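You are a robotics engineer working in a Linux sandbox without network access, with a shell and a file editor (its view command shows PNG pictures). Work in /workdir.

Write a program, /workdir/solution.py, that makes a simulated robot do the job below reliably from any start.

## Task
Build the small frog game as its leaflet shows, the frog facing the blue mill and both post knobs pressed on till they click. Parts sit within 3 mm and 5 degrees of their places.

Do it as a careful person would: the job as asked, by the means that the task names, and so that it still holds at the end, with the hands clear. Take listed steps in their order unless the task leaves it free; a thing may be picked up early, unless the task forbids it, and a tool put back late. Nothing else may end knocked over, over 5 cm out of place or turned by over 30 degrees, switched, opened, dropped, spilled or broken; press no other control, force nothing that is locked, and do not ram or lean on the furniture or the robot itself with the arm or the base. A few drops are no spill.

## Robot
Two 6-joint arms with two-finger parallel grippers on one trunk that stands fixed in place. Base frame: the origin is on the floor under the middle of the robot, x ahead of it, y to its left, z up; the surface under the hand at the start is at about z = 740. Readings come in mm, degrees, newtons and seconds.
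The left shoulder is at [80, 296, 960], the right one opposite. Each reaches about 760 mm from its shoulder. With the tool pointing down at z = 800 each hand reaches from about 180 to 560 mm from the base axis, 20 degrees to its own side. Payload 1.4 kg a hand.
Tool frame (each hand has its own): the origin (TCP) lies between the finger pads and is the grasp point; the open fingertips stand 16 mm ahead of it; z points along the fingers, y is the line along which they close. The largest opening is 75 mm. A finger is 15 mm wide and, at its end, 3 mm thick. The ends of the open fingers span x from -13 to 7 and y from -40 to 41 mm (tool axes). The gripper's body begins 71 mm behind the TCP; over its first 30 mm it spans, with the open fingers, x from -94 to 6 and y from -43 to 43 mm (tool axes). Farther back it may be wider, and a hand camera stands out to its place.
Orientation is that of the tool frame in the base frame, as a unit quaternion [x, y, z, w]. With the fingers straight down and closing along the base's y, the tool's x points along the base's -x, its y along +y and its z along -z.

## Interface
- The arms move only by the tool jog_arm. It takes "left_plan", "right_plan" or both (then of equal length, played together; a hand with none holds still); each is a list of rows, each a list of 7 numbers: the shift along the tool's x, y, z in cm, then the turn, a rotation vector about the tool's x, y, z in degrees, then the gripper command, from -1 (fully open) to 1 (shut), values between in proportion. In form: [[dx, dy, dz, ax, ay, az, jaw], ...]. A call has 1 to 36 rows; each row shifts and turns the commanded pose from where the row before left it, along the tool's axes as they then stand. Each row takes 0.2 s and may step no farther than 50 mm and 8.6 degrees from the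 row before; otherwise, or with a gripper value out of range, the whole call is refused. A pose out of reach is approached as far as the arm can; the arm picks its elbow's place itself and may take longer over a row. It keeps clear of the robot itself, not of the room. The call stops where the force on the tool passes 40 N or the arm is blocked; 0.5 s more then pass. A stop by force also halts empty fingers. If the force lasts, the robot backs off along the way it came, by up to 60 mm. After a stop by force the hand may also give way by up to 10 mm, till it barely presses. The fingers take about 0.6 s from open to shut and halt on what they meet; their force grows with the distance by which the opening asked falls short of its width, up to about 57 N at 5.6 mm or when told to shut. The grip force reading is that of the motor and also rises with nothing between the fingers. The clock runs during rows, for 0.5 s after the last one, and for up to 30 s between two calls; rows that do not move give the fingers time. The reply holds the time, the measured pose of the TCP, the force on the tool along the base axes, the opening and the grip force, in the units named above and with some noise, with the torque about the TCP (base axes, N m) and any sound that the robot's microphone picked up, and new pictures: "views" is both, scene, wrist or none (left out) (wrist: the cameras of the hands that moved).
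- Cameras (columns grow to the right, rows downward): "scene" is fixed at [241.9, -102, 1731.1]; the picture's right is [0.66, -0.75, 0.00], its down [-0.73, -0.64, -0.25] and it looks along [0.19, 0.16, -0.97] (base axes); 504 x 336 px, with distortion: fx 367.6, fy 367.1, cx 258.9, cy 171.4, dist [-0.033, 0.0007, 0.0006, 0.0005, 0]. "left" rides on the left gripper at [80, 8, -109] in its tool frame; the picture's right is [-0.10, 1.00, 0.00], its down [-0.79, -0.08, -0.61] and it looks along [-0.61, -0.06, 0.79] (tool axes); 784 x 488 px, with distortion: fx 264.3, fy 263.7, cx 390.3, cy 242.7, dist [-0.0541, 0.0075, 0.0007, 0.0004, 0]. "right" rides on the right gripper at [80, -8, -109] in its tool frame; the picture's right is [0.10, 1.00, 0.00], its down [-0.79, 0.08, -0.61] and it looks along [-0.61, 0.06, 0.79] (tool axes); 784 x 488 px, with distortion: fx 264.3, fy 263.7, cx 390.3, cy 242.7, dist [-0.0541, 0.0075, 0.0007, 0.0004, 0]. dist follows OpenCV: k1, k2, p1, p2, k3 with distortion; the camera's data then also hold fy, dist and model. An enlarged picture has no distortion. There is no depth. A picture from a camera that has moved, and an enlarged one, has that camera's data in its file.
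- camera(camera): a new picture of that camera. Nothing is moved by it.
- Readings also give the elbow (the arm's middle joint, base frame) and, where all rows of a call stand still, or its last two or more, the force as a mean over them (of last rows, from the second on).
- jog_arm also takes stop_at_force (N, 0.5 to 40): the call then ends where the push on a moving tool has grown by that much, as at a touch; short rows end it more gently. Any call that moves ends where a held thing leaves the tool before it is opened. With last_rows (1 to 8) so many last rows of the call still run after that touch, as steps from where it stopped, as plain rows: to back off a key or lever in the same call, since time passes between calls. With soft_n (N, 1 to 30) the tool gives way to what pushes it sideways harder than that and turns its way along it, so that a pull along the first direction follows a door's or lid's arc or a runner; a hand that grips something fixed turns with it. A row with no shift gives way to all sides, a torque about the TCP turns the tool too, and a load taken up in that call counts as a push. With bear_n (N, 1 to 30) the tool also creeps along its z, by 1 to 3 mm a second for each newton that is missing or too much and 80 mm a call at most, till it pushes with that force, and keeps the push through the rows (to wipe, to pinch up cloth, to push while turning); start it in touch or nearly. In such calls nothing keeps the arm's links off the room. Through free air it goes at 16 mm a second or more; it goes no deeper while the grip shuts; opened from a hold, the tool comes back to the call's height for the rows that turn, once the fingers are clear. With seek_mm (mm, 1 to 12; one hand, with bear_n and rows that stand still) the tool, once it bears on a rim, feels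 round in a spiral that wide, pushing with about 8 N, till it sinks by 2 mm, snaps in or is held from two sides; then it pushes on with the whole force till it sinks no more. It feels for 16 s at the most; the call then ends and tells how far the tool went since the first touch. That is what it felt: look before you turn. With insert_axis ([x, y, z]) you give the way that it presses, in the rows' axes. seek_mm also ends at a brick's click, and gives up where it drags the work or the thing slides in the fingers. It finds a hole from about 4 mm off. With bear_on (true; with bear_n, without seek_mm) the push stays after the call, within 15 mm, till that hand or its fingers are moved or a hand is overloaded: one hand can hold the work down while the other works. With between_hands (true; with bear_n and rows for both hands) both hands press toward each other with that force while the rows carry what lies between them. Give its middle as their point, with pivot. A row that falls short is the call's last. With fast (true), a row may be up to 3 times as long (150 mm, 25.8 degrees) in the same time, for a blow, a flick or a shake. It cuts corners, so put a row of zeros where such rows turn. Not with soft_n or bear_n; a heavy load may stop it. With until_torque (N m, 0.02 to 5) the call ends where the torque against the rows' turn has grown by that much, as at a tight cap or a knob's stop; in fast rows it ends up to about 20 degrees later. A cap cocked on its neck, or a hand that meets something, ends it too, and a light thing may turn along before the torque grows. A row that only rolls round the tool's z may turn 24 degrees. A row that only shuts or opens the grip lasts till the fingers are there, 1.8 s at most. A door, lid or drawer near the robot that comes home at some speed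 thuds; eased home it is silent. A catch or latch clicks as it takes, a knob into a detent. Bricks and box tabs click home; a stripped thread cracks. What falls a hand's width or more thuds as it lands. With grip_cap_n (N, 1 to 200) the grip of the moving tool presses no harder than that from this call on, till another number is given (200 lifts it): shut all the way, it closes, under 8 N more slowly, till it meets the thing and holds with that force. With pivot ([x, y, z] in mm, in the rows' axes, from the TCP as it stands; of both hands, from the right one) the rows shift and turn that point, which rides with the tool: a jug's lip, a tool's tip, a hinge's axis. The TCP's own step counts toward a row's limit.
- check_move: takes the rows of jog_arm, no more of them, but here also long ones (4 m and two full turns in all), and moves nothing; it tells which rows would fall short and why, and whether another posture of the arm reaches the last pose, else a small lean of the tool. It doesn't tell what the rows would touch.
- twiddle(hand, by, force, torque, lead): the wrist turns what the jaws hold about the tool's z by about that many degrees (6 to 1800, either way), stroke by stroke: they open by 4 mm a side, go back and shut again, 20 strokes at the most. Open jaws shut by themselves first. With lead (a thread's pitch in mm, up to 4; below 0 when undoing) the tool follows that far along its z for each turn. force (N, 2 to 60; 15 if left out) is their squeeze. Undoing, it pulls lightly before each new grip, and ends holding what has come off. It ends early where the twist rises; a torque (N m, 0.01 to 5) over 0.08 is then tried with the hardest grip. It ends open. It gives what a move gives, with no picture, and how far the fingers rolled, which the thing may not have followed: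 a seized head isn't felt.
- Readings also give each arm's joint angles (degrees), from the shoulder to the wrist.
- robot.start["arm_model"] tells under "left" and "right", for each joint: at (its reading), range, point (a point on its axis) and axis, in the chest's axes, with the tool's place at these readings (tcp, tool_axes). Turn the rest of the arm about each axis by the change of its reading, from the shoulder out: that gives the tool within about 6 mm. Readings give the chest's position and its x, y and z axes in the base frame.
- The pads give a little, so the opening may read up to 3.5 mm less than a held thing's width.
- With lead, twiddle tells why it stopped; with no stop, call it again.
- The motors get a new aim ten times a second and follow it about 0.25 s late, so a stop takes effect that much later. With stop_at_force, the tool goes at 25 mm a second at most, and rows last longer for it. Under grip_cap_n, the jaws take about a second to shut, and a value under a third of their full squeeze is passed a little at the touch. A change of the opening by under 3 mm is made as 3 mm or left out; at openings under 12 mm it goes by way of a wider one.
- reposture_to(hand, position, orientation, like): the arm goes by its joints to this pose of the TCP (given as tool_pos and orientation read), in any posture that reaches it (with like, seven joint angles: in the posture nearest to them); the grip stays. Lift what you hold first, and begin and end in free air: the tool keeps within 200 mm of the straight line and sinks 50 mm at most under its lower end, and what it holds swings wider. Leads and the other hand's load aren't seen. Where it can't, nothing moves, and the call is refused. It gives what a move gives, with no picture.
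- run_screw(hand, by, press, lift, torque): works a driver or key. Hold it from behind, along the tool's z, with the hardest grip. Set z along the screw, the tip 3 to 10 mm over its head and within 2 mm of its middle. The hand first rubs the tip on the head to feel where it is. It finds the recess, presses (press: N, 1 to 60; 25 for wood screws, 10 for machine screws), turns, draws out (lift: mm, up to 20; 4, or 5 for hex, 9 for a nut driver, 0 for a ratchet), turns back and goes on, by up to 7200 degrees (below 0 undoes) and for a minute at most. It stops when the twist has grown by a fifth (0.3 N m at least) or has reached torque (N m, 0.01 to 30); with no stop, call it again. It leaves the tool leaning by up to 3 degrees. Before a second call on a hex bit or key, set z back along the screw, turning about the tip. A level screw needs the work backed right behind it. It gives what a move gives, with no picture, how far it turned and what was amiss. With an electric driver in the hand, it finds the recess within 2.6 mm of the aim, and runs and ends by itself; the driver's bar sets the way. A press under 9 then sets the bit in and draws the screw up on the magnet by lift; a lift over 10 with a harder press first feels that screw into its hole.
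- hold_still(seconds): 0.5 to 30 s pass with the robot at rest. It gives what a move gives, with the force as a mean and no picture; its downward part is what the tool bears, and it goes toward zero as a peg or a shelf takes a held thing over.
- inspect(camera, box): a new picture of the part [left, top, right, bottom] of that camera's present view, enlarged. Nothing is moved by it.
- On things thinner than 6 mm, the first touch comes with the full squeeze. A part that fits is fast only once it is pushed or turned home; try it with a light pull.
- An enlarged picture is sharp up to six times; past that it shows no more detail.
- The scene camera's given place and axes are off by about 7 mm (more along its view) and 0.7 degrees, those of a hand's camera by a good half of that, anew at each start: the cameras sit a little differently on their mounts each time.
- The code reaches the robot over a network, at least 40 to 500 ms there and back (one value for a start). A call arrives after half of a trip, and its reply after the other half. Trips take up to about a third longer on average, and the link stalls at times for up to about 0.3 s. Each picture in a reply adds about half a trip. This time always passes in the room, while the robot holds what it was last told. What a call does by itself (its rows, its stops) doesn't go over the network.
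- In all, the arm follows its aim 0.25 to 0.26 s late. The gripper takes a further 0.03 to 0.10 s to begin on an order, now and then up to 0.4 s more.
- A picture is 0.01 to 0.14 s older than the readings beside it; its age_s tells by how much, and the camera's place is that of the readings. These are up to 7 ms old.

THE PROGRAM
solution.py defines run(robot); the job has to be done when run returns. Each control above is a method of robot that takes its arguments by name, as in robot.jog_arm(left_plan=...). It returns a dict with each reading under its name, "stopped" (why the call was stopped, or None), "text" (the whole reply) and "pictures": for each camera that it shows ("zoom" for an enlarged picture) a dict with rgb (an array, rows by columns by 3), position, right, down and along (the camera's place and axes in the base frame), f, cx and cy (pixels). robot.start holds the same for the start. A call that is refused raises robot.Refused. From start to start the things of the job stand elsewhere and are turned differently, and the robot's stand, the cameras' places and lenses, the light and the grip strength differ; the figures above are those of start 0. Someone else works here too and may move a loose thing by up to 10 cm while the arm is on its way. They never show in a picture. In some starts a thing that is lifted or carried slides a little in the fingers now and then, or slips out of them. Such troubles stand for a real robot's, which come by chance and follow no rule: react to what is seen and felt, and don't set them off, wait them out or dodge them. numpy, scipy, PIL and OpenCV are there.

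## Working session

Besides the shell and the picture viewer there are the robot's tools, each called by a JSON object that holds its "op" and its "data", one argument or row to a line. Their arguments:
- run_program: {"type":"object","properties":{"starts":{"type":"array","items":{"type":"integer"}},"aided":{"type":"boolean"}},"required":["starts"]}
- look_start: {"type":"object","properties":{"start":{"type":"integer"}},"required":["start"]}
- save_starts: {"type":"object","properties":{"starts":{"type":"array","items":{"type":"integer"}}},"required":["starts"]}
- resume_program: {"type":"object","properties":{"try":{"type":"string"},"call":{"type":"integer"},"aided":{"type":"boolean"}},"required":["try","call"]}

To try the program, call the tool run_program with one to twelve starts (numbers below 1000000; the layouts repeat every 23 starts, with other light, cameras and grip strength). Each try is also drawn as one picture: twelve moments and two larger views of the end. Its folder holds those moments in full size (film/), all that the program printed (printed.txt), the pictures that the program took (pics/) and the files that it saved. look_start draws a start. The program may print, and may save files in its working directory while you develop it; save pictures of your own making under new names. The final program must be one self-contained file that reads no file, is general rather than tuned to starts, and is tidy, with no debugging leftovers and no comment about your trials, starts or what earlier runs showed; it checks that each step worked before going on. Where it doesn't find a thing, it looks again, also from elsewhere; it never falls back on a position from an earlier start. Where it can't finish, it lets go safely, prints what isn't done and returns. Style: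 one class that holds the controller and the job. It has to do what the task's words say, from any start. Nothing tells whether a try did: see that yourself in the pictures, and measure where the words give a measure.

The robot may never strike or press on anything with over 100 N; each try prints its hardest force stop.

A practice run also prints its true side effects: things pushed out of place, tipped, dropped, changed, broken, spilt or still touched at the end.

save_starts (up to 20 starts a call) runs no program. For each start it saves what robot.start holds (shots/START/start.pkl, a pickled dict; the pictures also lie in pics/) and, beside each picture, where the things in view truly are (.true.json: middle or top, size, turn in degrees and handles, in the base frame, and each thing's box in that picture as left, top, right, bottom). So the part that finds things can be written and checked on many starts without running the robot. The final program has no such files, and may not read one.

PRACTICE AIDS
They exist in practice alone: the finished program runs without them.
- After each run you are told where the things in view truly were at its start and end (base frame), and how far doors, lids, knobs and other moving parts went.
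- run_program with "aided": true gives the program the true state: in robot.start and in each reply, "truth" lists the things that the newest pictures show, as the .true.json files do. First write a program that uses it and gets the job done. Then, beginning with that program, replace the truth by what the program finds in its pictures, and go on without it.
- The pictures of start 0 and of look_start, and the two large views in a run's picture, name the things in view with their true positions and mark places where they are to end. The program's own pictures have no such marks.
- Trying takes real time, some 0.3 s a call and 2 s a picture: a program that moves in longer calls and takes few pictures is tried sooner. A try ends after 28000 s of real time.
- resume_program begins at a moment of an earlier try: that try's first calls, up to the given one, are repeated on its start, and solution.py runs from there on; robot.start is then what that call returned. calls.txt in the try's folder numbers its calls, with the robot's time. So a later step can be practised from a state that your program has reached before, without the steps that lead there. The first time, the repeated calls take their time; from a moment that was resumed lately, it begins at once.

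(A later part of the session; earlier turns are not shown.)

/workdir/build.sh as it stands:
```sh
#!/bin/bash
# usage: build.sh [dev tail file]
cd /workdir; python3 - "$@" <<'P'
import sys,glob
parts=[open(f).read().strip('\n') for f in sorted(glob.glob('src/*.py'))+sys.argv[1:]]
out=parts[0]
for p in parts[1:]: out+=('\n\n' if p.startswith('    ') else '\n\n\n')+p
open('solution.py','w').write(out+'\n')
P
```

```bash
cd /workdir && cat runs/054_start203/notes.txt | cut -c1-220; ls runs/054_start203; cat src/i_plan.py src/k_job.py
```

```text
survey 20 18 19 [0, 0, 0, 0, 0, 0, 0, 0, 0, 0, 0, 0, 0, 0, 0, 0, 0, 0] 184.0
spot sun 1.04 [608. -22. 766.]
spot knob 1.0 [597.  62. 750.]
spot bridge 0.95 [ 379. -244.  757.]
spot bridge 0.9 [ 530. -230.  758.]
spot mill 0.89 [601. 164. 750.]
spot knob 0.64 [304. 277. 751.]
spot frog 0.58 [303.   8. 778.]
stock base(464 1 818 y-93 t0) side board(473 174 784 y-7 t0) side board(477 212 784 y-7 t0) back board(482 250 794 y-7 t0) board holder(477 212 754 y-7 t0) rail(310 10 746 y90 t0) peg holder(413 -160 752 y-90 t0) sun(608
Setback: no hand can get at the knob
   (call 73)
Setback: the knob cannot be got at as it seems to lie
   (call 73)
  -- search, call 73
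spot knob 0.96 [596.  63. 751.]
Setback: no hand can get at the knob
   (call 88)
== call 88 t=322 cpu=225 PICK frog left w38 d9 sq1 c2.1 tilt 32 from (300 5 752 y132 t0) to 0
confirm frog 0.47 0.47 644 [ 0.  -0.3  0.9 -0.3  0.1 -0.3]
confirm frog 0.46 0.45 1280 [ 0.6 -0.4 -0.1  0.1 -0.1 -0. ]
confirm frog 0.45 0.45 1906 [ 0.  -0.4 -0.   0.  -0.1 -0. ]
gripped frog 38.5 37.1 0.3
  in hand 0.46 662 [ 0.5  0.4 -0.7 -0.2  0.2  0.1] 1
  -- put, call 100
  in hand 0.36 661 [-0.6 -0.3  0.5  0.2 -0.2 -0. ] 1
  in hand 0.41 662 [-0.1  0.1  0.  -0.1 -0.  -0.2] 1
hover frog [-4.7  0.7 14.7  0.3  0.9  0. ] 4.76
  in hand 0.39 661 [ 0.1 -0.  -0.1  0.   0.   0.1] 1
hover frog [-0.3 -0.2 16.6  0.2  0.3 -0.1] 0.42
entered [0.4 0.5 0.9 0.2 0.2 0. ] [3.1, -2.2, 0.3]
lowered [ 0.7  0.1 -1.5  0.2  0.   0. ] [-0.9, 0.3, 2.5]
sits frog True 0.38 712 [ 0.1  0.1 -1.  -0.1  0.  -0.2]
== call 118 t=396 cpu=247 PICK mill left w54 d9 sq1 c3.8 tilt 20 from (601 164 765 y104 t180) to 0
confirm mill 0.75 0.75 423 [-0.4 -0.5 -1.  -0.  -0.2 -0.1]
confirm mill 0.79 0.87 736 [ 0.1  0.4 -0.5  0.1 -0.  -0. ]
confirm mill 0.81 0.83 1045 [ 0.1 -0.  -0.1  0.1  0.1  0.1]
gripped mill 54.0 52.7 3.7
  in hand 0.83 341 [-0.7  0.5 -0.9  0.3 -0.1  0.2] 1
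  -- put, call 133
  in hand 0.71 490 [ 0.2  0.1 -0.4 -0.1  0.1  0. ] 1
  in hand 0.76 495 [ 0.1  0.1 -0.2 -0.5 -0.1 -0.2] 1
hover mill [-0.3  1.2 15.2  0.9  0.4  0.5] 1.8
entered [ 0.5 -0.4  1.7  0.1  0.   0.1] [-0.2, 0.4, 1.0]
lowered [ 0.6 -0.4 -0.5 -0.  -0.1  0.2] [2.5, -1.9, 3.6]
sits mill True 0.77 499 [-0.5 -0.3 -0.3  0.5 -0.2  0.5]
== call 150 t=455 cpu=267 PICK bridge right w12 d4 sq1 c0.0 tilt 0 from (379 -244 740 y87 t0) to 0
confirm bridge 0.74 0.74 444 [ 0.1 -0.1 -1.   0.3  0.3 -0. ]
confirm bridge 0.74 0.76 843 [-0.4  0.1 -0.2  0.  -0.1  0. ]
confirm bridge 0.75 0.75 1246 [ 0.1 -0.  -0.2 -0.7  0.   0. ]
gripped bridge 12.0 11.3 2.1
  in hand 0.71 318 [ 0.1  1.6 -0.1  1.6 -0.1 -0.7] 1
  -- put, call 163
  in hand 0.62 327 [-0.5  0.5  0.6 -0.1  0.   0. ] 1
  in hand 0.64 331 [ 0.2  0.  -0.3 -0.2  0.1 -0.1] 1
hover bridge [-0.5  0.4 20.2  0.   0.4  0.2] 0.69
entered [-0.3  0.1  3.   0.1  0.1  0.3] [0.4, 0.6, 0.9]
lowered [-0.8  1.1 -1.2  0.1  0.1  0.3] [1.6, 2.1, 2.8]
sits bridge True 0.71 419 [ 0.1  0.4 -0.3 -0.4  0.1 -0.7]
== call 178 t=507 cpu=285 PICK bridge right w12 d4 sq1 c0.1 tilt 16 from (530 -230 740 y-158 t0) to 1
confirm bridge 0.81 0.82 439 [ 0.7 -0.4 -1.7  0.  -0.1 -0.1]
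confirm bridge 0.79 0.76 859 [-0.3  0.2  0.1  0.1  0.   0. ]
confirm bridge 0.73 0.58 1279 [ 0.2 -0.1 -0.   0.   0.   0. ]
gripped bridge 12.0 11.2 1.7
  in hand 0.72 299 [-0.  -0.1 -0.1  1.   0.1 -0. ] 1
  -- put, call 191
  in hand 0.69 291 [ 0.3  0.3 -0.1 -0.3 -0.1 -0.1] 1
  in hand 0.75 284 [-0.3 -0.   0.6  0.2  0.1  0.1] 1
hover bridge [ 0.8 -1.7 17.8 -0.6 -0.4 -0.2] 1.92
entered [-0.3  0.6  2.5 -0.  -0.   0.2] [1.0, 0.3, 2.3]
lowered [-0.5  0.5 -1.4 -0.  -0.   0.1] [-3.3, -4.3, 1.5]
sits bridge True 0.81 366 [-0.4  0.2 -0.2  0.1  0.1  0.2]
== call 209 t=559 cpu=317 PICK rail left w24 d12 sq1 c9.1 tilt 0 from (310 10 740 y-90 t0) to (436 352 740 y6 t0)
confirm rail 1.0 1.0 251 [ 0.9 -0.3 -0.6 -0.2  0.   0. ]
confirm rail 1.0 1.0 482 [-0.5 -0.5 -0.2  0.  -0.2 -0. ]
gripped rail 24.0 23.4 1.4
  in hand 0.94 181 [-0.1  0.  -0.   0.4  0.4  0. ] 1
  -- put, call 220
  in hand 0.95 174 [-0.6 -0.3 -0.4 -0.4 -0.7 -0. ] 1
down 0.5 0.3 [-1.1, -0.6, 1.2]
down -2.0 0.1 [-3.3, -0.5, 1.7]
  lean [0.1 0. ]
confirm rail 0.99 0.99 232 [-0.4 -0.1 -0.5  0.1 -0.3 -0. ]
== PULL call 234 (42,)
pull 0.0 [0. 0. 0. 0. 0. 0.] [1.2, -0.6, 1.9]
pull 3.2 [-3.2  0.3 -2.7  0.2 -0.5  0.2] [7.2, -3.0, -0.5]
pull 5.8 [-5.8 -0.5 -0.3 -0.2 -1.2  0.2] [2.9, -1.2, -0.3]
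pull 7.8 [-7.8 -0.3  2.  -0.4 -1.4 -0. ] [6.6, -2.3, -0.7]
pull 8.7 [-8.7 -0.3  2.2 -0.5 -1.5  0.3] [3.5, 1.2, 0.5]
pull 9.3 [-9.3 -0.3  1.8 -0.6 -1.6  0.3] [3.8, 1.3, -1.8]
pull 11.0 [-11.   -1.    2.4  -0.1  -1.4  -0. ] [5.5, 1.2, 0.4]
pull 24.6 [-24.6  -2.2   3.7   0.6   0.5  -0.3] [8.3, -2.1, 0.3]
pull 27.6 [-27.6  -2.1   4.8  -0.7  -0.9  -0.3] [10.2, -1.5, 1.9]
pull 28.3 [-28.3  -1.9   4.5  -0.6  -1.7  -0.1] [8.4, -1.0, 6.0]
pull 28.9 [-28.9  -1.9   4.3  -0.9  -1.9   0. ] [6.3, 1.5, 4.1]
pull 30.9 [-30.9  -2.3   4.6  -0.5  -1.5  -0. ] [4.8, 3.0, 4.8]
pull 32.0 [-32.   -1.9   4.3  -0.3  -1.3   0.2] [8.8, 0.4, 7.6]
pull 37.0 [-37.   -0.9   4.5   0.   -0.   -0.1] [10.1, 0.1, 8.0]
stroke left 24 [-18.4  -2.3   0.    0.    0.    4.9] [23.6 -2.3  0.   0.   0.   4.9]
pull 0.0 [0. 0. 0. 0. 0. 0.] [3.2, 1.4, -0.1]
pull 2.5 [-2.5 -0.  -1.4  0.1 -1.2  0. ] [4.9, 3.4, -0.5]
pull 4.5 [-4.5 -0.2  0.1  0.4 -1.3 -0.1] [5.3, 1.9, -1.0]
pull 6.2 [-6.2  0.1  1.9  0.3 -1.3 -0.4] [6.4, 1.4, 0.4]
pull 7.1 [-7.1  0.2  1.9  0.3 -1.1 -0.2] [7.8, 2.2, -1.2]
pull 10.3 [-10.3   0.5   3.5   0.3  -1.2  -0.2] [9.8, 1.8, -0.9]
pull 10.5 [-10.5   0.8   3.2   0.3  -1.3  -0.1] [8.4, 0.5, 2.9]
pull 11.2 [-11.2   0.9   2.8   0.5  -1.4   0. ] [7.0, -0.6, 1.2]
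pull 13.5 [-13.5   1.2   3.4   0.2  -1.4  -0.1] [9.9, 0.0, 4.3]
pull 13.9 [-13.9   1.5   3.5   0.6  -1.9  -0.1] [12.3, 0.4, 2.8]
pull 22.6 [-22.6   1.    4.5  -0.5  -0.    0.5] [8.0, -1.7, 5.5]
pull 32.6 [-32.6  -0.2   4.8  -0.1  -0.3  -0.2] [10.0, 1.1, 4.1]
pull 33.3 [-33.3   0.5   4.8   0.1  -0.8  -0.1] [12.0, -0.5, 7.2]
pull 34.2 [-34.2   0.4   4.5   0.6  -1.8  -0.3] [12.7, 0.6, 8.4]
pull 36.1 [-36.1   1.    4.5   0.5  -1.4  -0.1] [12.7, -1.7, 7.9]
pull 44.1 [-44.1   0.6   4.   -0.4  -0.2   0.2] [11.0, -2.0, 10.2]
stroke right 29 [-24.9  -0.4   0.    0.    0.   -4.7] [-1.3 -2.8  0.   0.   0.   0.3]
== call 283 t=706 cpu=351 PICK side board left w8 d4 sq1 c0.1 tilt 8 from (473 174 749 y-7 t0) to 1
confirm side board 0.88 0.88 198 [-1.8  0.2  2.6 -0.4 -0.6  0. ]
confirm side board 0.92 0.91 396 [-0.2 -0.2 -0.6 -0.   0.1 -0.1]
gripped side board 8.0 7.2 1.0
  unslot 1.5 -0.2 139 12
  in hand 0.8 176 [-1.   0.8  0.4  0.  -0.4  0.2] 1
  -- put, call 295
  in hand 0.78 177 [ 0.8  0.4 -1.3  0.   1.3  0.1] 1
watch 0.46 [ 363.5 -143.2 1078.7]
  in hand 0.75 336 [-2.9 -0.2  2.6 -0.1 -0.7 -0. ] 2
hover side board [-11.6  -1.1  35.2  -0.4  -0.3  -0.1] 11.65
  in hand 0.75 335 [-0.1  0.   0.3 -0.1 -0.  -0. ] 2
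hover side board [ 0.4  1.3 33.9  0.2  0.2  0.2] 1.52
entered [-0.6  1.  21.6 -0.1  0.3 -0. ] [0.0, 0.2, 0.8]
lowered [-0.7  0.3  0.  -0.2 -0.1  0.1] [0.5, 1.3, 1.5]
sits side board True 0.67 352 [-0.9  0.1 -0.2  0.2 -0.1  0. ]
== call 314 t=767 cpu=371 PICK side board left w8 d9 sq1 c3.4 tilt 32 from (477 212 749 y-7 t0) to 0
confirm side board 0.71 0.71 151 [-0.4 -0.6  0.8 -0.5 -0.2 -0.3]
confirm side board 0.86 0.88 325 [ 0.1 -0.4 -0.3 -0.5 -0.1 -0.1]
gripped side board 8.0 7.0 1.3
  unslot 1.5 -0.8 68 8
  in hand 0.86 143 [0.3 1.3 0.4 0.2 0.3 0. ] 1
  -- put, call 326
  in hand 0.83 143 [ 0.2 -0.1  0.7 -0.  -0.6  0. ] 1
watch 0.6 [ 410.4 -300.3 1110.8]
  in hand 0.82 300 [-0.4  0.2 -0.9 -0.1  0.7  0.1] 2
hover side board [-14.7   1.4  38.8   0.1   0.7   0.3] 14.81
  in hand 0.74 305 [ 0.1  0.  -0.6  0.   0.1 -0. ] 2
hover side board [ 0.1  0.3 35.2  0.1  0.3  0.2] 0.58
entered [ 0.2  0.4 16.8  0.1 -0.2 -0.1] [4.8, -6.1, -0.3]
lowered [-0.2  0.2  0.1 -0.  -0.4 -0.1] [2.9, -3.8, 6.1]
sits side board True 0.65 334 [-0.7 -0.  -0.1 -0.  -0.2 -0.3]
== call 345 t=828 cpu=387 PICK back board left w8 d4 sq1 c3.3 tilt 48 from (482 250 750 y173 t0) to 0
confirm back board 0.84 0.84 185 [-0.  -0.4  0.9 -0.2  0.3 -0.2]
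confirm back board 0.85 0.86 429 [ 1.2 -0.2  0.8 -0.1 -0.9  0. ]
gripped back board 8.0 7.2 0.9
  unslot 1.5 -0.0 15 3
  in hand 0.77 240 [ 0.1  0.6 -0.7 -0.3  0.6  0.1] 1
  -- put, call 359
  in hand 0.88 240 [ 0.  -0.2 -0.   0.  -0.1  0. ] 1
watch 0.5 [ 294.8  -17.6 1156.5]
  in hand 0.8 433 [ 1.   0.1 -1.3  0.3  0.  -0.1] 2
hover back board [ 0.6  2.1 88.1  1.2  1.  -0.2] 2.35
entered [-0.2  0.6 77.   0.1  0.1 -0. ] [5.0, -1.1, 0.0]
lowered [ 0.8 -0.8  2.4 -0.2 -0.3  0.1] [4.4, -1.2, 4.5]
  wiggle 4 [ 0.8 -1.3  1.2 -0.3 -0.3  0.2] [0.3, -0.7, 3.1] False
  wiggle 6 [ 0.3 -2.   0.8 -0.4 -0.2  0. ] [3.6, 0.5, 4.4] False
sits back board True 0.81 207 [ 0.6 -0.9 -1.   0.5  0.1  0.3]
== call 380 t=898 cpu=405 PICK rail left w24 d12 sq1 c3.4 tilt 16 from (436 351 741 y6 t0) to 0
confirm rail 1.0 1.0 265 [-2.   0.5  0.1  0.2  0.4  0.1]
confirm rail 1.0 1.0 485 [ 0.5 -0.3 -0.4  0.  -0.   0. ]
gripped rail 24.0 23.3 1.4
  in hand 0.87 161 [-0.5 -0.  -0.4  0.   0.2  0.1] 1
  -- put, call 391
  in hand 0.81 159 [ 0.   0.   0.1 -0.   0.3  0.1] 1
  in hand 0.75 160 [ 0.3  0.1 -0.2  0.1 -0.5 -0. ] 1
hover rail [ 2.5 -1.1 32.3 -0.1 -0.8  0.1] 2.99
entered [ 2.  -0.7 22.1 -0.1 -0.7 -0.1] [5.0, -2.3, 3.0]
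  wiggle 4 [-0.7 -0.8 20.6 -0.2 -0.1 -0.4] [6.3, -1.8, 3.5] False
  wiggle 7 [-1.5  0.2  5.7  0.3  0.9  0.1] [7.3, -2.4, -0.6] False
lowered [-0.5 -0.6 -0.1 -0.   0.3  0.1] [0.4, -0.3, 1.7]
sits rail True 0.8 248 [ 0.   0.1  0.1 -0.1  0.1  0. ]
== call 406 t=955 cpu=421 PICK knob left w22 d9 sq1 c0.6 tilt 24 from (304 277 740 y72 t0) to 1
confirm knob 0.89 0.91 256 [ 1.3  0.6 -1.   0.2 -0.5 -1. ]
confirm knob 0.96 1.0 470 [ 0.7 -0.7 -0.5  0.   0.  -2.7]
confirm knob 0.94 0.91 711 [-0.2  0.3  0.   0.1 -0.  -1.2]
gripped knob 22.3 20.7 1.3
  in hand 0.46 233 [-1.8 -0.   1.5  0.9 -2.7  3.4] 1
  -- put, call 418
  in hand 0.42 229 [-0.  -0.3 -0.4  0.3 -0.1 -2.9] 1 taken 0.42 229 other 0.52 252 [ 1.7 -0.1 -3.8 -0.6  2.4 -0.3]
watch 0.01 [ 492.6 -284.2 1103.4]
  in hand 0.41 228 [ 0.6  0.  -0.9 -0.3  0.2 -0.1] 1
hover knob [ 2.8  2.1 18.3 -0.  -1.1  0.4] 3.58
watch 0.01 [ 492.6 -284.2 1103.4]
  in hand 0.43 223 [-0.1 -0.1  0.1 -0.1 -0.1 -0.2] 1
hover knob [ 0.1  0.7 12.2  0.   0.  -0. ] 0.67
entered [ 0.5 -0.3  4.9 -0.1  0.  -0. ] [-0.2, -0.9, 3.9]
lowered [ 0.7  0.3  4.7  0.5 -0.4 -0. ] [1.1, -1.9, 4.1]
  wiggle 3 [-0.5  0.9 -1.7  1.  -0.3  0.1] [0.8, -0.4, 1.9] False
  press 3 [-0.8 -0.2 -1.1  0.   0.2 -0.1] [3.2, -3.5, 6.3] False
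  press 6 [-1.5  0.  -3.3 -0.1  0.5 -0.1] [-2.7, 3.1, 5.0] True
sits knob True 0.98 241 [-0.8  0.5 -1.1  0.3 -0.1 -0.1]
== call 440 t=1012 cpu=439 PICK knob left w22 d9 sq1 c2.9 tilt 40 from (596 63 740 y-164 t0) to 0
confirm knob 0.66 0.68 357 [ 2.2 -2.3 -1.9 -0.2 -0.1  0.2]
confirm knob 0.59 0.54 791 [-1.6  0.8  0.1 -0.1  0.2 -0.3]
confirm knob 0.57 0.52 1215 [-0.4  0.   0.  -0.1  0.1 -0.5]
gripped knob 22.3 20.8 0.7
  in hand 0.51 402 [ 1.   0.3 -1.5 -0.2 -0.5 -0. ] 1
  -- put, call 453
  in hand 0.5 399 [-0.7 -0.1  1.1  0.1  0.   0.2] 1
  in hand 0.5 399 [-0.2 -0.   0.5  0.3  0.5 -0. ] 1
hover knob [-2.4 -0.2 10.1  1.   1.  -0.2] 2.44
entered [ 0.9 -0.9  5.7 -0.4 -0.1  0.1] [2.5, -3.1, 1.6]
  wiggle 4 [ 0.4 -0.1  5.8 -0.8 -0.4  0.2] [5.4, -5.6, 1.8] False
  wiggle 6 [ 4.  -1.2  8.7 -0.6 -1.   0.2] [4.1, -4.1, 3.0] False
  wiggle 7 [ 1.5  1.   2.8 -0.  -0.2  0.4] [4.9, -4.2, 1.2] False
lowered [ 0.6 -1.8  0.4 -0.2 -0.4  0.1] [2.5, -0.8, 4.3]
  press 3 [-0.3  0.2 -0.7  0.2  0.  -0.1] [-1.1, 2.0, 4.2] False
  press 6 [-0.8  0.6 -1.9  0.1  0.2 -0. ] [-0.3, 2.0, 7.9] False
  press 9 [-1.8  0.5 -3.1  0.3  0.3 -0. ] [-3.1, 2.7, 8.5] False
  press 12 [-2.2  2.  -4.9  0.5  0.6  0. ] [-3.9, 3.3, 11.2] False
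  press 15 [-3.5  1.1 -5.6  0.6  0.8  0. ] [-1.5, 0.8, 13.8] False
  press 18 [-4.   1.7 -7.4  0.6  1.  -0.2] [-1.2, 0.8, 17.9] False
  press 21 [ -5.4   2.8 -10.8   0.8   1.4  -0.3] [1.0, -2.0, 20.7] True
sits knob True 0.46 419 [ 0.3 -0.3 -0.2 -0.7 -0.1 -0.1]
== call 480 t=1084 cpu=460 PICK sun right w16 d4 sq0 c9.8 tilt 49 from (608 -22 740 y-131 t0) to (370 -252 743 y169 t60)
confirm sun 0.66 0.67 381 [-1.2 -0.9 -0.7  0.2 -0.1 -0.1]
confirm sun 0.58 0.51 749 [-0.3 -0.6  0.3  0.2 -0.2 -0.2]
confirm sun 0.56 0.49 1117 [-0.3  0.5 -0.1 -0.  -0.  -0. ]
gripped sun 16.2 9.0 2.9
  in hand 0.58 291 [ -0.9   1.9  -0.  -13.1  -0.1   0.2] 1
  -- put, call 495
  in hand 0.55 291 [ 0.1  0.   0.1 -0.  -0.1 -0. ] 1
watch 0.53 [ 338.5   77.1 1152.8]
  in hand 0.61 526 [ 0.1 -0.2 -0.8  0.2  1.2  0.1] 2
hover sun [-0.6 -3.  17.9 -1.9  0.1 -0.2] 3.07
entered [-0.1  1.3  4.6  0.2  0.4 -0.1] [-0.2, 0.1, 1.3]
lowered [-0.3  1.5  0.3  0.2  0.3  0.1] [0.0, -0.1, 2.7]
sits sun True 0.58 556 [ 0.1  0.4 -0.3 -0.   0.  -0.2]
sits side board True 0.74 272 [-0.7 -0.1 -0.2  0.  -0.   0.1]
sits side board True 0.58 325 [-0.3  0.  -0.2 -0.1 -0.2 -0.2]
sits sun True 0.89 646 [-0.2  0.3  0.3  0.4 -0.3  0.6]
sits bridge True 0.62 624 [ 0.1  0.3 -0.3  0.7 -0.2  0. ]
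sits bridge True 0.66 641 [-0.1 -0.2 -0.   0.1 -0.3 -0. ]
sits mill True 0.56 745 [-0.6  0.1 -1.1  2.4 70.7 -0. ]
sits frog True 0.52 1159 [-0.1  0.2 -1.1  0.5 -0.1  0. ]
The game is built.
end call 539 t=1196 cpu=492
wall 2024 mem 383
calls.txt
film
film.png
log.pkl
notes.txt
pics
printed.txt
shots0.pkl
shots1.pkl
shots2.pkl
solution.py
state_073.pkl
state_088.pkl
state_100.pkl
state_118.pkl
state_133.pkl
state_150.pkl
state_163.pkl
state_178.pkl
state_191.pkl
state_209.pkl
state_220.pkl
state_234.pkl
state_283.pkl
state_295.pkl
state_314.pkl
state_326.pkl
state_345.pkl
state_359.pkl
state_380.pkl
state_391.pkl
state_406.pkl
state_418.pkl
state_440.pkl
state_453.pkl
state_480.pkl
state_495.pkl
    # ------------------------------------------------------------ planning

    def strain(self, arm, model, grips, at, lift, world, spare=SPARE[0], least=0.8):
        """What each grip costs with the part at that pose, for the arm's posture and for want of room.

        Of the poses that look the same the best is taken; these are returned too. least is the smallest margin allowed.
        """
        tools = (at @ model.same)[:, None] @ grips.pose
        costs = ease(arm.name, arm.errors, tools, lift, least)
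        for width in np.unique(grips.width):
            rooms, wide = np.where(np.isfinite(costs) & (grips.width == width), 99.0, -99.0), opening_for(width, spare)
            for rise, back, gap in ((0, 0, wide), (0, 0, width), (0, 0.5, wide), (0, 1, wide),
                                    (min(lift / 2, 16), 0, width), (lift, 0, width)):
                good = rooms > least - 0.5
                if good.any():
                    on_the_way = raised(tools[good], rise) @ pose(back * BACK[:3, 3])
                    rooms[good] = np.minimum(rooms[good], self.hand_room(on_the_way, gap, world, 7))
            good = rooms > least - 0.5
            if good.any():
                between_arms = room_between({arm.name: joints_for(arm.name, tools[good]), arm.other.name: PARKED[arm.other.name]})
< truncated lines 302-321 >
...for(width, spare) for width in grips.width]))
            return rows_of(grips, np.unique(np.argsort(costs, 0)[:20])) if more else grips

        grips, small = judged(False, SPARE[0], 0), thing.model.radius < 50
        for enough, *how in ((3 if small else 30, True, SPARE[0], 1), (7, False, SPARE[-1], 3), (30, True, SPARE[-1], 4)):
            if grips.take.min() > enough and "board" not in thing.kind:
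                grips = joined(grips, judged(*how))
        return grips

    def built_up_to(self, kind):
        """Stand-ins for the parts that will be on the base before this kind."""
        return [Record(model=KIT[earlier], pose=self.base.pose @ seat)
                for earlier in set(ORDER[:ORDER.index(kind)]) for seat in KIT[earlier].seats]

    def free_seats(self, kind):
        return [k for k in range(len(KIT[kind].seats)) if not any(t.kind == kind and t.seat == k for t in self.things)]

    def resting_places(self, thing, world):
        """Poses in which the part could be put on the bare table, with what each costs; at a pinch, as it lies or is held."""
        model, grid, random = thing.model, table_grid(4.0), np.random.default_rng(self.setbacks)
        inland, clear = (ndimage.distance_transform_edt(mask) * 4 for mask in (self.bare, ~footprints(world)))
        attitudes = [thing.pose[:3, :3]] + [turn(180 * Y) @ arm.grip[:3, :3] for arm in self.arms.values() if arm.held is thing]
        rests = [(turn(rest), cost) for rest, cost in model.rests if cost < 5 or self.setbacks]
        rests += [(axes, 30) for axes in attitudes if self.setbacks > 1]
        lying = np.array([pose(axes=axes) @ pose(-model.middle) for axes, _ in rests])
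        lying[:, 2, 3] -= bottom(model, lying)
        spots = random.permutation(np.repeat(grid[(inland > 12) & (clear > 20) & (reach_to(grid) < 600)], 3, 0))[:12000]
        which = random.integers(len(rests), size=len(spots))
        poses = pose(spots) @ spin(np.outer(random.uniform(0, 360, len(spots)), Z)) @ lying[which]
        points = carry(poses, model.skin[::len(model.skin) // 60 + 1])
        cells = tuple(np.clip(np.round((points - grid[0, 0])[..., :2] / 4), 0, np.array(clear.shape) - 1).astype(int).T)
        rooms, margins = clear[cells].min(0), inland[cells].min(0)
        good = np.flatnonzero((rooms > 15) & (margins > 4))[:260 * min(1 + self.setbacks, 3)]
        risks = 1.5 * ramp(rooms, 40, 14) + ramp(margins, 35, 4) + 3 * ramp(reach_to(spots), 480, 600)
        return poses[good], (np.array([cost for _, cost in rests])[which] + risks)[good]

    def plan(self, thing, aside=False, coming=()):
        """The first move of the cheapest way to take the part to a seat, directly or by way of the table; None if there is none.

        At the seat, the camera had better look down than ahead. With aside, the part is put on the table in any case,
        clear of what is coming. A part in a hand starts from there.
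        """
        model, arms = thing.model, list(self.arms.values())
        seats = list(itertools.product(self.free_seats(thing.kind), model.plays))
        later = self.others(thing) + self.built_up_to(thing.kind) + list(coming)
        base = next((other.pose for other in coming if other.model is self.base.model), self.base.pose)
        holder = next((arm for arm in arms if arm.held is thing), None)
        if holder:
            grips = joined(grips_of(thing.kind), rows_of(grips_of(thing.kind), [0]))
            grips.pose[-1], grips.width[-1], grips.depth[-1] = inverse(holder.grip), holder.width, 0
            grips.take, grips.start = np.full((len(grips.cost), 2), np.inf), np.zeros((len(grips.cost), 2, 4, 4))
            grips.take[-1, arms.index(holder)] = 0
        else:
            grips = self.takes(thing, self.others(thing))
        take = grips.take.T

        def strains(*where):
            found = [self.strain(arm, model, grips, *where) for arm in arms]
            if holder:
                costs, poses = found[arms.index(holder)]
                costs[-1:], poses[-1:] = self.strain(holder, model, rows_of(grips, [-1]), *where, least=-0.4)
            return [np.array(column) for column in zip(*found)]

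        def move(a, g, cost, goal, seat):
            return Record(thing=thing, arm=arms[a], grip=rows_of(grips, g), start=grips.start[g, a], cost=cost, goal=goal, seat=seat)

        at_base = [other for other in later if other is not self.base or base is self.base.pose]
        seatings = [strains(base @ model.seats[k] @ play, model.lift + HOVER + 3, at_base, SPARE[-1]) for k, play in seats]
        seat_costs, seat_poses = map(np.array, zip(*seatings))
        seat_costs += 2.5 * ramp(-(seat_poses @ grips.pose)[..., 2, 0], 0.3, 0.85)
        put = np.where(grips.square, seat_costs.min(0), np.inf)
        a, g = np.unravel_index((take + put).argmin(), take.shape)
        k, direct = seat_costs[:, a, g].argmin(), (take + put)[a, g]
        best = None if aside or np.isinf(direct) else move(a, g, direct, inverse(base) @ seat_poses[k, a, g], seats[k][0])
        if best and best.cost < REGRIP or np.isinf(take.min()) or np.isinf(put.min()) and not (holder or aside):
            return best
        places, place_costs = self.resting_places(thing, later)
        lowest = hand_balls(40)[ConvexHull(hand_balls(40)[:, :3]).vertices]
        holds = np.full((len(places),) + take.shape, np.inf)
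        for same in model.same[::len(model.same) // 9 + 1]:
            tools = (places @ same)[:, None] @ grips.pose
            high = (tools[..., 2, :3] @ lowest[:, :3].T - lowest[:, 3]).min(-1) + tools[..., 2, 3] > TABLE
            for a, arm in enumerate(arms):
                holds[:, a][high] = np.minimum(holds[:, a][high], ease(arm.name, arm.errors, tools[high], 30) + 0.3)
        checked, again = {}, np.where(grips.square & (grips.depth > 0), grips.cost, np.inf)
        for _ in range(min(40, len(places))):
            stops = holds + (REGRIP + place_costs)[:, None, None] / 2
            left = (stops + again + put).min((1, 2))
            for _ in range(2):
                left = (stops + again + np.minimum(put, (stops + left[:, None, None]).min(0))).min((1, 2))
            totals = take + stops + np.minimum(left, 50 if holder or aside else np.inf)[:, None, None]
            sure = np.isin(np.arange(len(places)), list(checked))[:, None, None]
            i, a, g = np.unravel_index((totals - 0.15 * len(checked) * sure).argmin(), totals.shape)
            if totals[i, a, g] >= (best.cost if best else np.inf):
                break
            if i in checked:
                return move(a, g, totals[i, a, g], checked[i][a, g], None)
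            holds[i], checked[i] = strains(places[i], 30, later)
        return best

    def rise(self, thing):
        """How far the part has to be lifted to come free."""
        over_base = (np.abs(carry(inverse(self.base.pose) @ thing.pose, thing.model.middle)[:2]) < self.base.model.high[:2]).all()
        return max(30, thing.model.lift + 12 if over_base else 0)

    def shut_in(self, kind):
        """A later part that would be hard to get at once this kind is on the base, or None."""
        coming = [Record(model=KIT[kind], pose=self.base.pose @ seat) for seat in KIT[kind].seats]
        for thing in self.loose():
            if thing.kind != kind and norm(thing.pose[:2, 3] - self.base.pose[:2, 3]) < 260:
                before, after = (self.takes(thing, self.others(thing) + more).take.min() for more in ([], coming))
                if after > before + 1.5:
                    return thing
        return None

    def blocking(self, kind):
        """A later part that keeps the hands from a part of this kind, or None."""
        for thing, other in itertools.product(self.loose(kind), self.loose()):
            if other.kind != kind and gap_between(other, thing) < 45:
                world = self.others(thing, other)
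                if self.takes(thing, world).take.min() < self.takes(thing, world + [other]).take.min() - 5:
                    return other
        return None

    def seat_cost(self, kind, world):
        """What the best grip costs at the hardest seat of this kind."""
        model, grips, lift, world = KIT[kind], grips_of(kind), KIT[kind].lift + HOVER + 3, world + self.built_up_to(kind)
        return max(min((self.strain(arm, model, grips, self.base.pose @ seat, lift, world, SPARE[-1])[0] + grips.cost).min()
                       for arm in self.arms.values()) for seat in model.seats)

    def pull_for(self, kinds):
        """How far to draw the base nearer so that these kinds and their seats are within reach, and the parts in its way."""
        home, options, easy = self.base.pose, [], max(5.5 - 0.7 * self.setbacks, 3.5)
        free = [thing for thing in self.others(self.base) if thing.seat is None]
        gaps = [min(gap_between(thing, self.base) - 3, 21 if thing.kind in ORDER else 12) for thing in free]
        for length in (0, 28, 42, 65, 90):
            self.move_base(pose(-length * X) @ home)
            in_the_way = [thing for thing, gap in zip(free, gaps) if gap_between(thing, self.base) < gap]
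            if length and length + self.pulled > MOST_PULL or any("holder" in thing.kind for thing in in_the_way):
                break
            world = self.others(*in_the_way)
            costs = [self.takes(thing, self.others(thing, *in_the_way)).take.min()
                     for thing in world if thing.kind in kinds and thing.seat is None and thing.pose[0, 3] > home[0, 3]]
            costs += [self.seat_cost(kind, [t for t in world if t.kind not in ORDER]) + 2.5 for kind in kinds]
            options.append((np.clip(costs, easy, 20).sum() + len(in_the_way) + length / 20, length, in_the_way))
            if max(costs) < easy + 1:
                break
        self.move_base(home)
        return min(options)[1:]
    # ------------------------------------------------------------ the job

    def to_do(self):
        """The kinds of the parts that are not yet in their places, in the leaflet's order."""
        seated = [thing.kind for thing in self.things if thing.seat is not None]
        return [kind for k, kind in enumerate(ORDER) if ORDER[:k + 1].count(kind) > seated.count(kind)]

    def put(self, thing, aside=False, coming=()):
        """Takes the held part to its seat, or else to the table."""
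        move = self.plan(thing, aside, coming)
        if move is None:
            raise Trouble("there is nowhere to put the %s" % thing.kind)
        if move.seat is None:
            self.set_down(move)
        else:
            self.seat(move)

    def fetch(self, things, aside=False, coming=()):
        """Takes the easiest of these parts and puts it where it has to go next."""
        moves = [move for move in (self.plan(thing, aside, coming) for thing in things) if move]
        if not moves:
            if self.setbacks % 3 == 1:
                self.lose(things[self.setbacks % len(things)], "cannot be got at as it seems to lie")
            raise Trouble("no hand can get at the %s" % things[0].kind)
        move = min(moves, key=lambda move: move.cost)
        self.pick(move)
        self.put(move.thing, aside, coming)

    def step(self):
        """Does the next thing that the job needs. A later part that cannot be found is looked for again when its turn comes."""
        kind = self.to_do()[0]
        held = [arm.held for arm in self.arms.values() if arm.held]
        if held:
            self.put(held[0], held[0].kind != kind or self.setbacks > (2 if "board" in kind else 1))
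        elif self.missing() and self.vain_searches < 2 or not self.loose(kind):
            self.search(self.lost_at)
        elif self.setbacks % 4 == 3 or not self.make_room(kind):
            self.fetch(self.loose(kind))

    def make_room(self, kind):
        """Moves a part or the base, if this kind needs that or would shut in a later part. Tells whether it did."""
        length, in_the_way = self.pull_for(set(self.to_do()) if "board" in kind else {kind})
        if in_the_way:
            small = [thing for thing in in_the_way if thing.model.radius < 50]
            self.fetch(small or in_the_way, True, [Record(model=self.base.model, pose=pose(-(length + 8) * X) @ self.base.pose)])
        elif length:
            self.pull_base(length)
        else:
            thing = self.blocking(kind) or self.shut_in(kind)
            if thing is None:
                return False
            self.fetch([thing], True)
        return True

    def back_off(self):
        """Takes each hand that is close to something straight back or up, whichever gives it more room."""
        for arm in self.arms.values():
            tool = self.tool(arm)
            if self.room_on(arm, arm.joints[None])[0] < 8 or arm.adrift:
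                goals = np.array([raised(tool, 25), raised(tool, 10)] + ([] if arm.held else [tool @ BACK, raised(tool @ BACK, 15)]))
                joints = self.joints(arm, goals)
                good = leeway(arm.name, joints) > -1
                if good.any():
                    halves = self.joints(arm, between(tool, goals[good], 0.4))
                    self.glide(arm, [goals[good][(self.room_on(arm, joints[good]) + 2 * self.room_on(arm, halves)).argmax()]])

    def attempt(self, action, *arguments):
        """Does something that may fail; tells whether it worked."""
        try:
            action(*arguments)
            return True
        except (Trouble, self.robot.Refused, ValueError) as trouble:
            print("Setback:", trouble)
            self.setbacks += 1
            return False

    def finish(self):
        """Puts down what a hand still holds and takes the hands clear."""
        for arm in self.arms.values():
            for _ in range(3):
                if arm.held:
                    self.attempt(self.back_off)
                    self.attempt(self.put, arm.held, True)
        for arm in self.arms.values():
            if not self.attempt(self.park, arm):
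                self.attempt(self.back_off)
                self.attempt(self.park, arm)

    def build(self):
        """Builds the game, step by step, and looks it over; after a setback it tries again, in other ways."""
        while self.setbacks < 3 and not self.attempt(lambda: self.take_stock(self.survey())):
            self.attempt(self.back_off)
        self.setbacks, checked = 0, False
        for _ in range(100):
            left = len(self.to_do())
            if checked or self.bare is None or self.setbacks > 11:
                break
            if self.setbacks:
                self.attempt(self.back_off)
            if not left:
                checked = self.attempt(self.verify, [thing for thing in self.things if thing.seat is not None])
            elif self.attempt(self.step) and len(self.to_do()) < left:
                self.setbacks = 0
        self.finish()
        print("Not done: " + ", ".join(self.to_do()) if self.to_do() else "The game is built.")
```

```bash
cd /workdir && export OMP_NUM_THREADS=1 && ./final.sh && wc solution.py && md5sum solution.py && cp solution.py dev/final_b.py && rm -rf src_054 && cp -r src src_054 && grep -n "open(\|pickle\|DEV\|truth\|import " solution.py
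```

```text
unused function run
2529 lines; longest 140
2493:            print("Setback:", trouble)
2525:        print("Not done: " + ", ".join(self.to_do()) if self.to_do() else "The game is built.")
  2529  18040 142142 solution.py
101d14b29ceb9977f5c4722a8c1ec738  solution.py
7:import functools
8:import itertools
9:from types import SimpleNamespace as Record
11:import cv2
12:import numpy as np
13:from scipy import ndimage
14:from scipy.linalg import block_diag
15:from scipy.spatial import ConvexHull
16:from scipy.spatial.transform import Rotation
```

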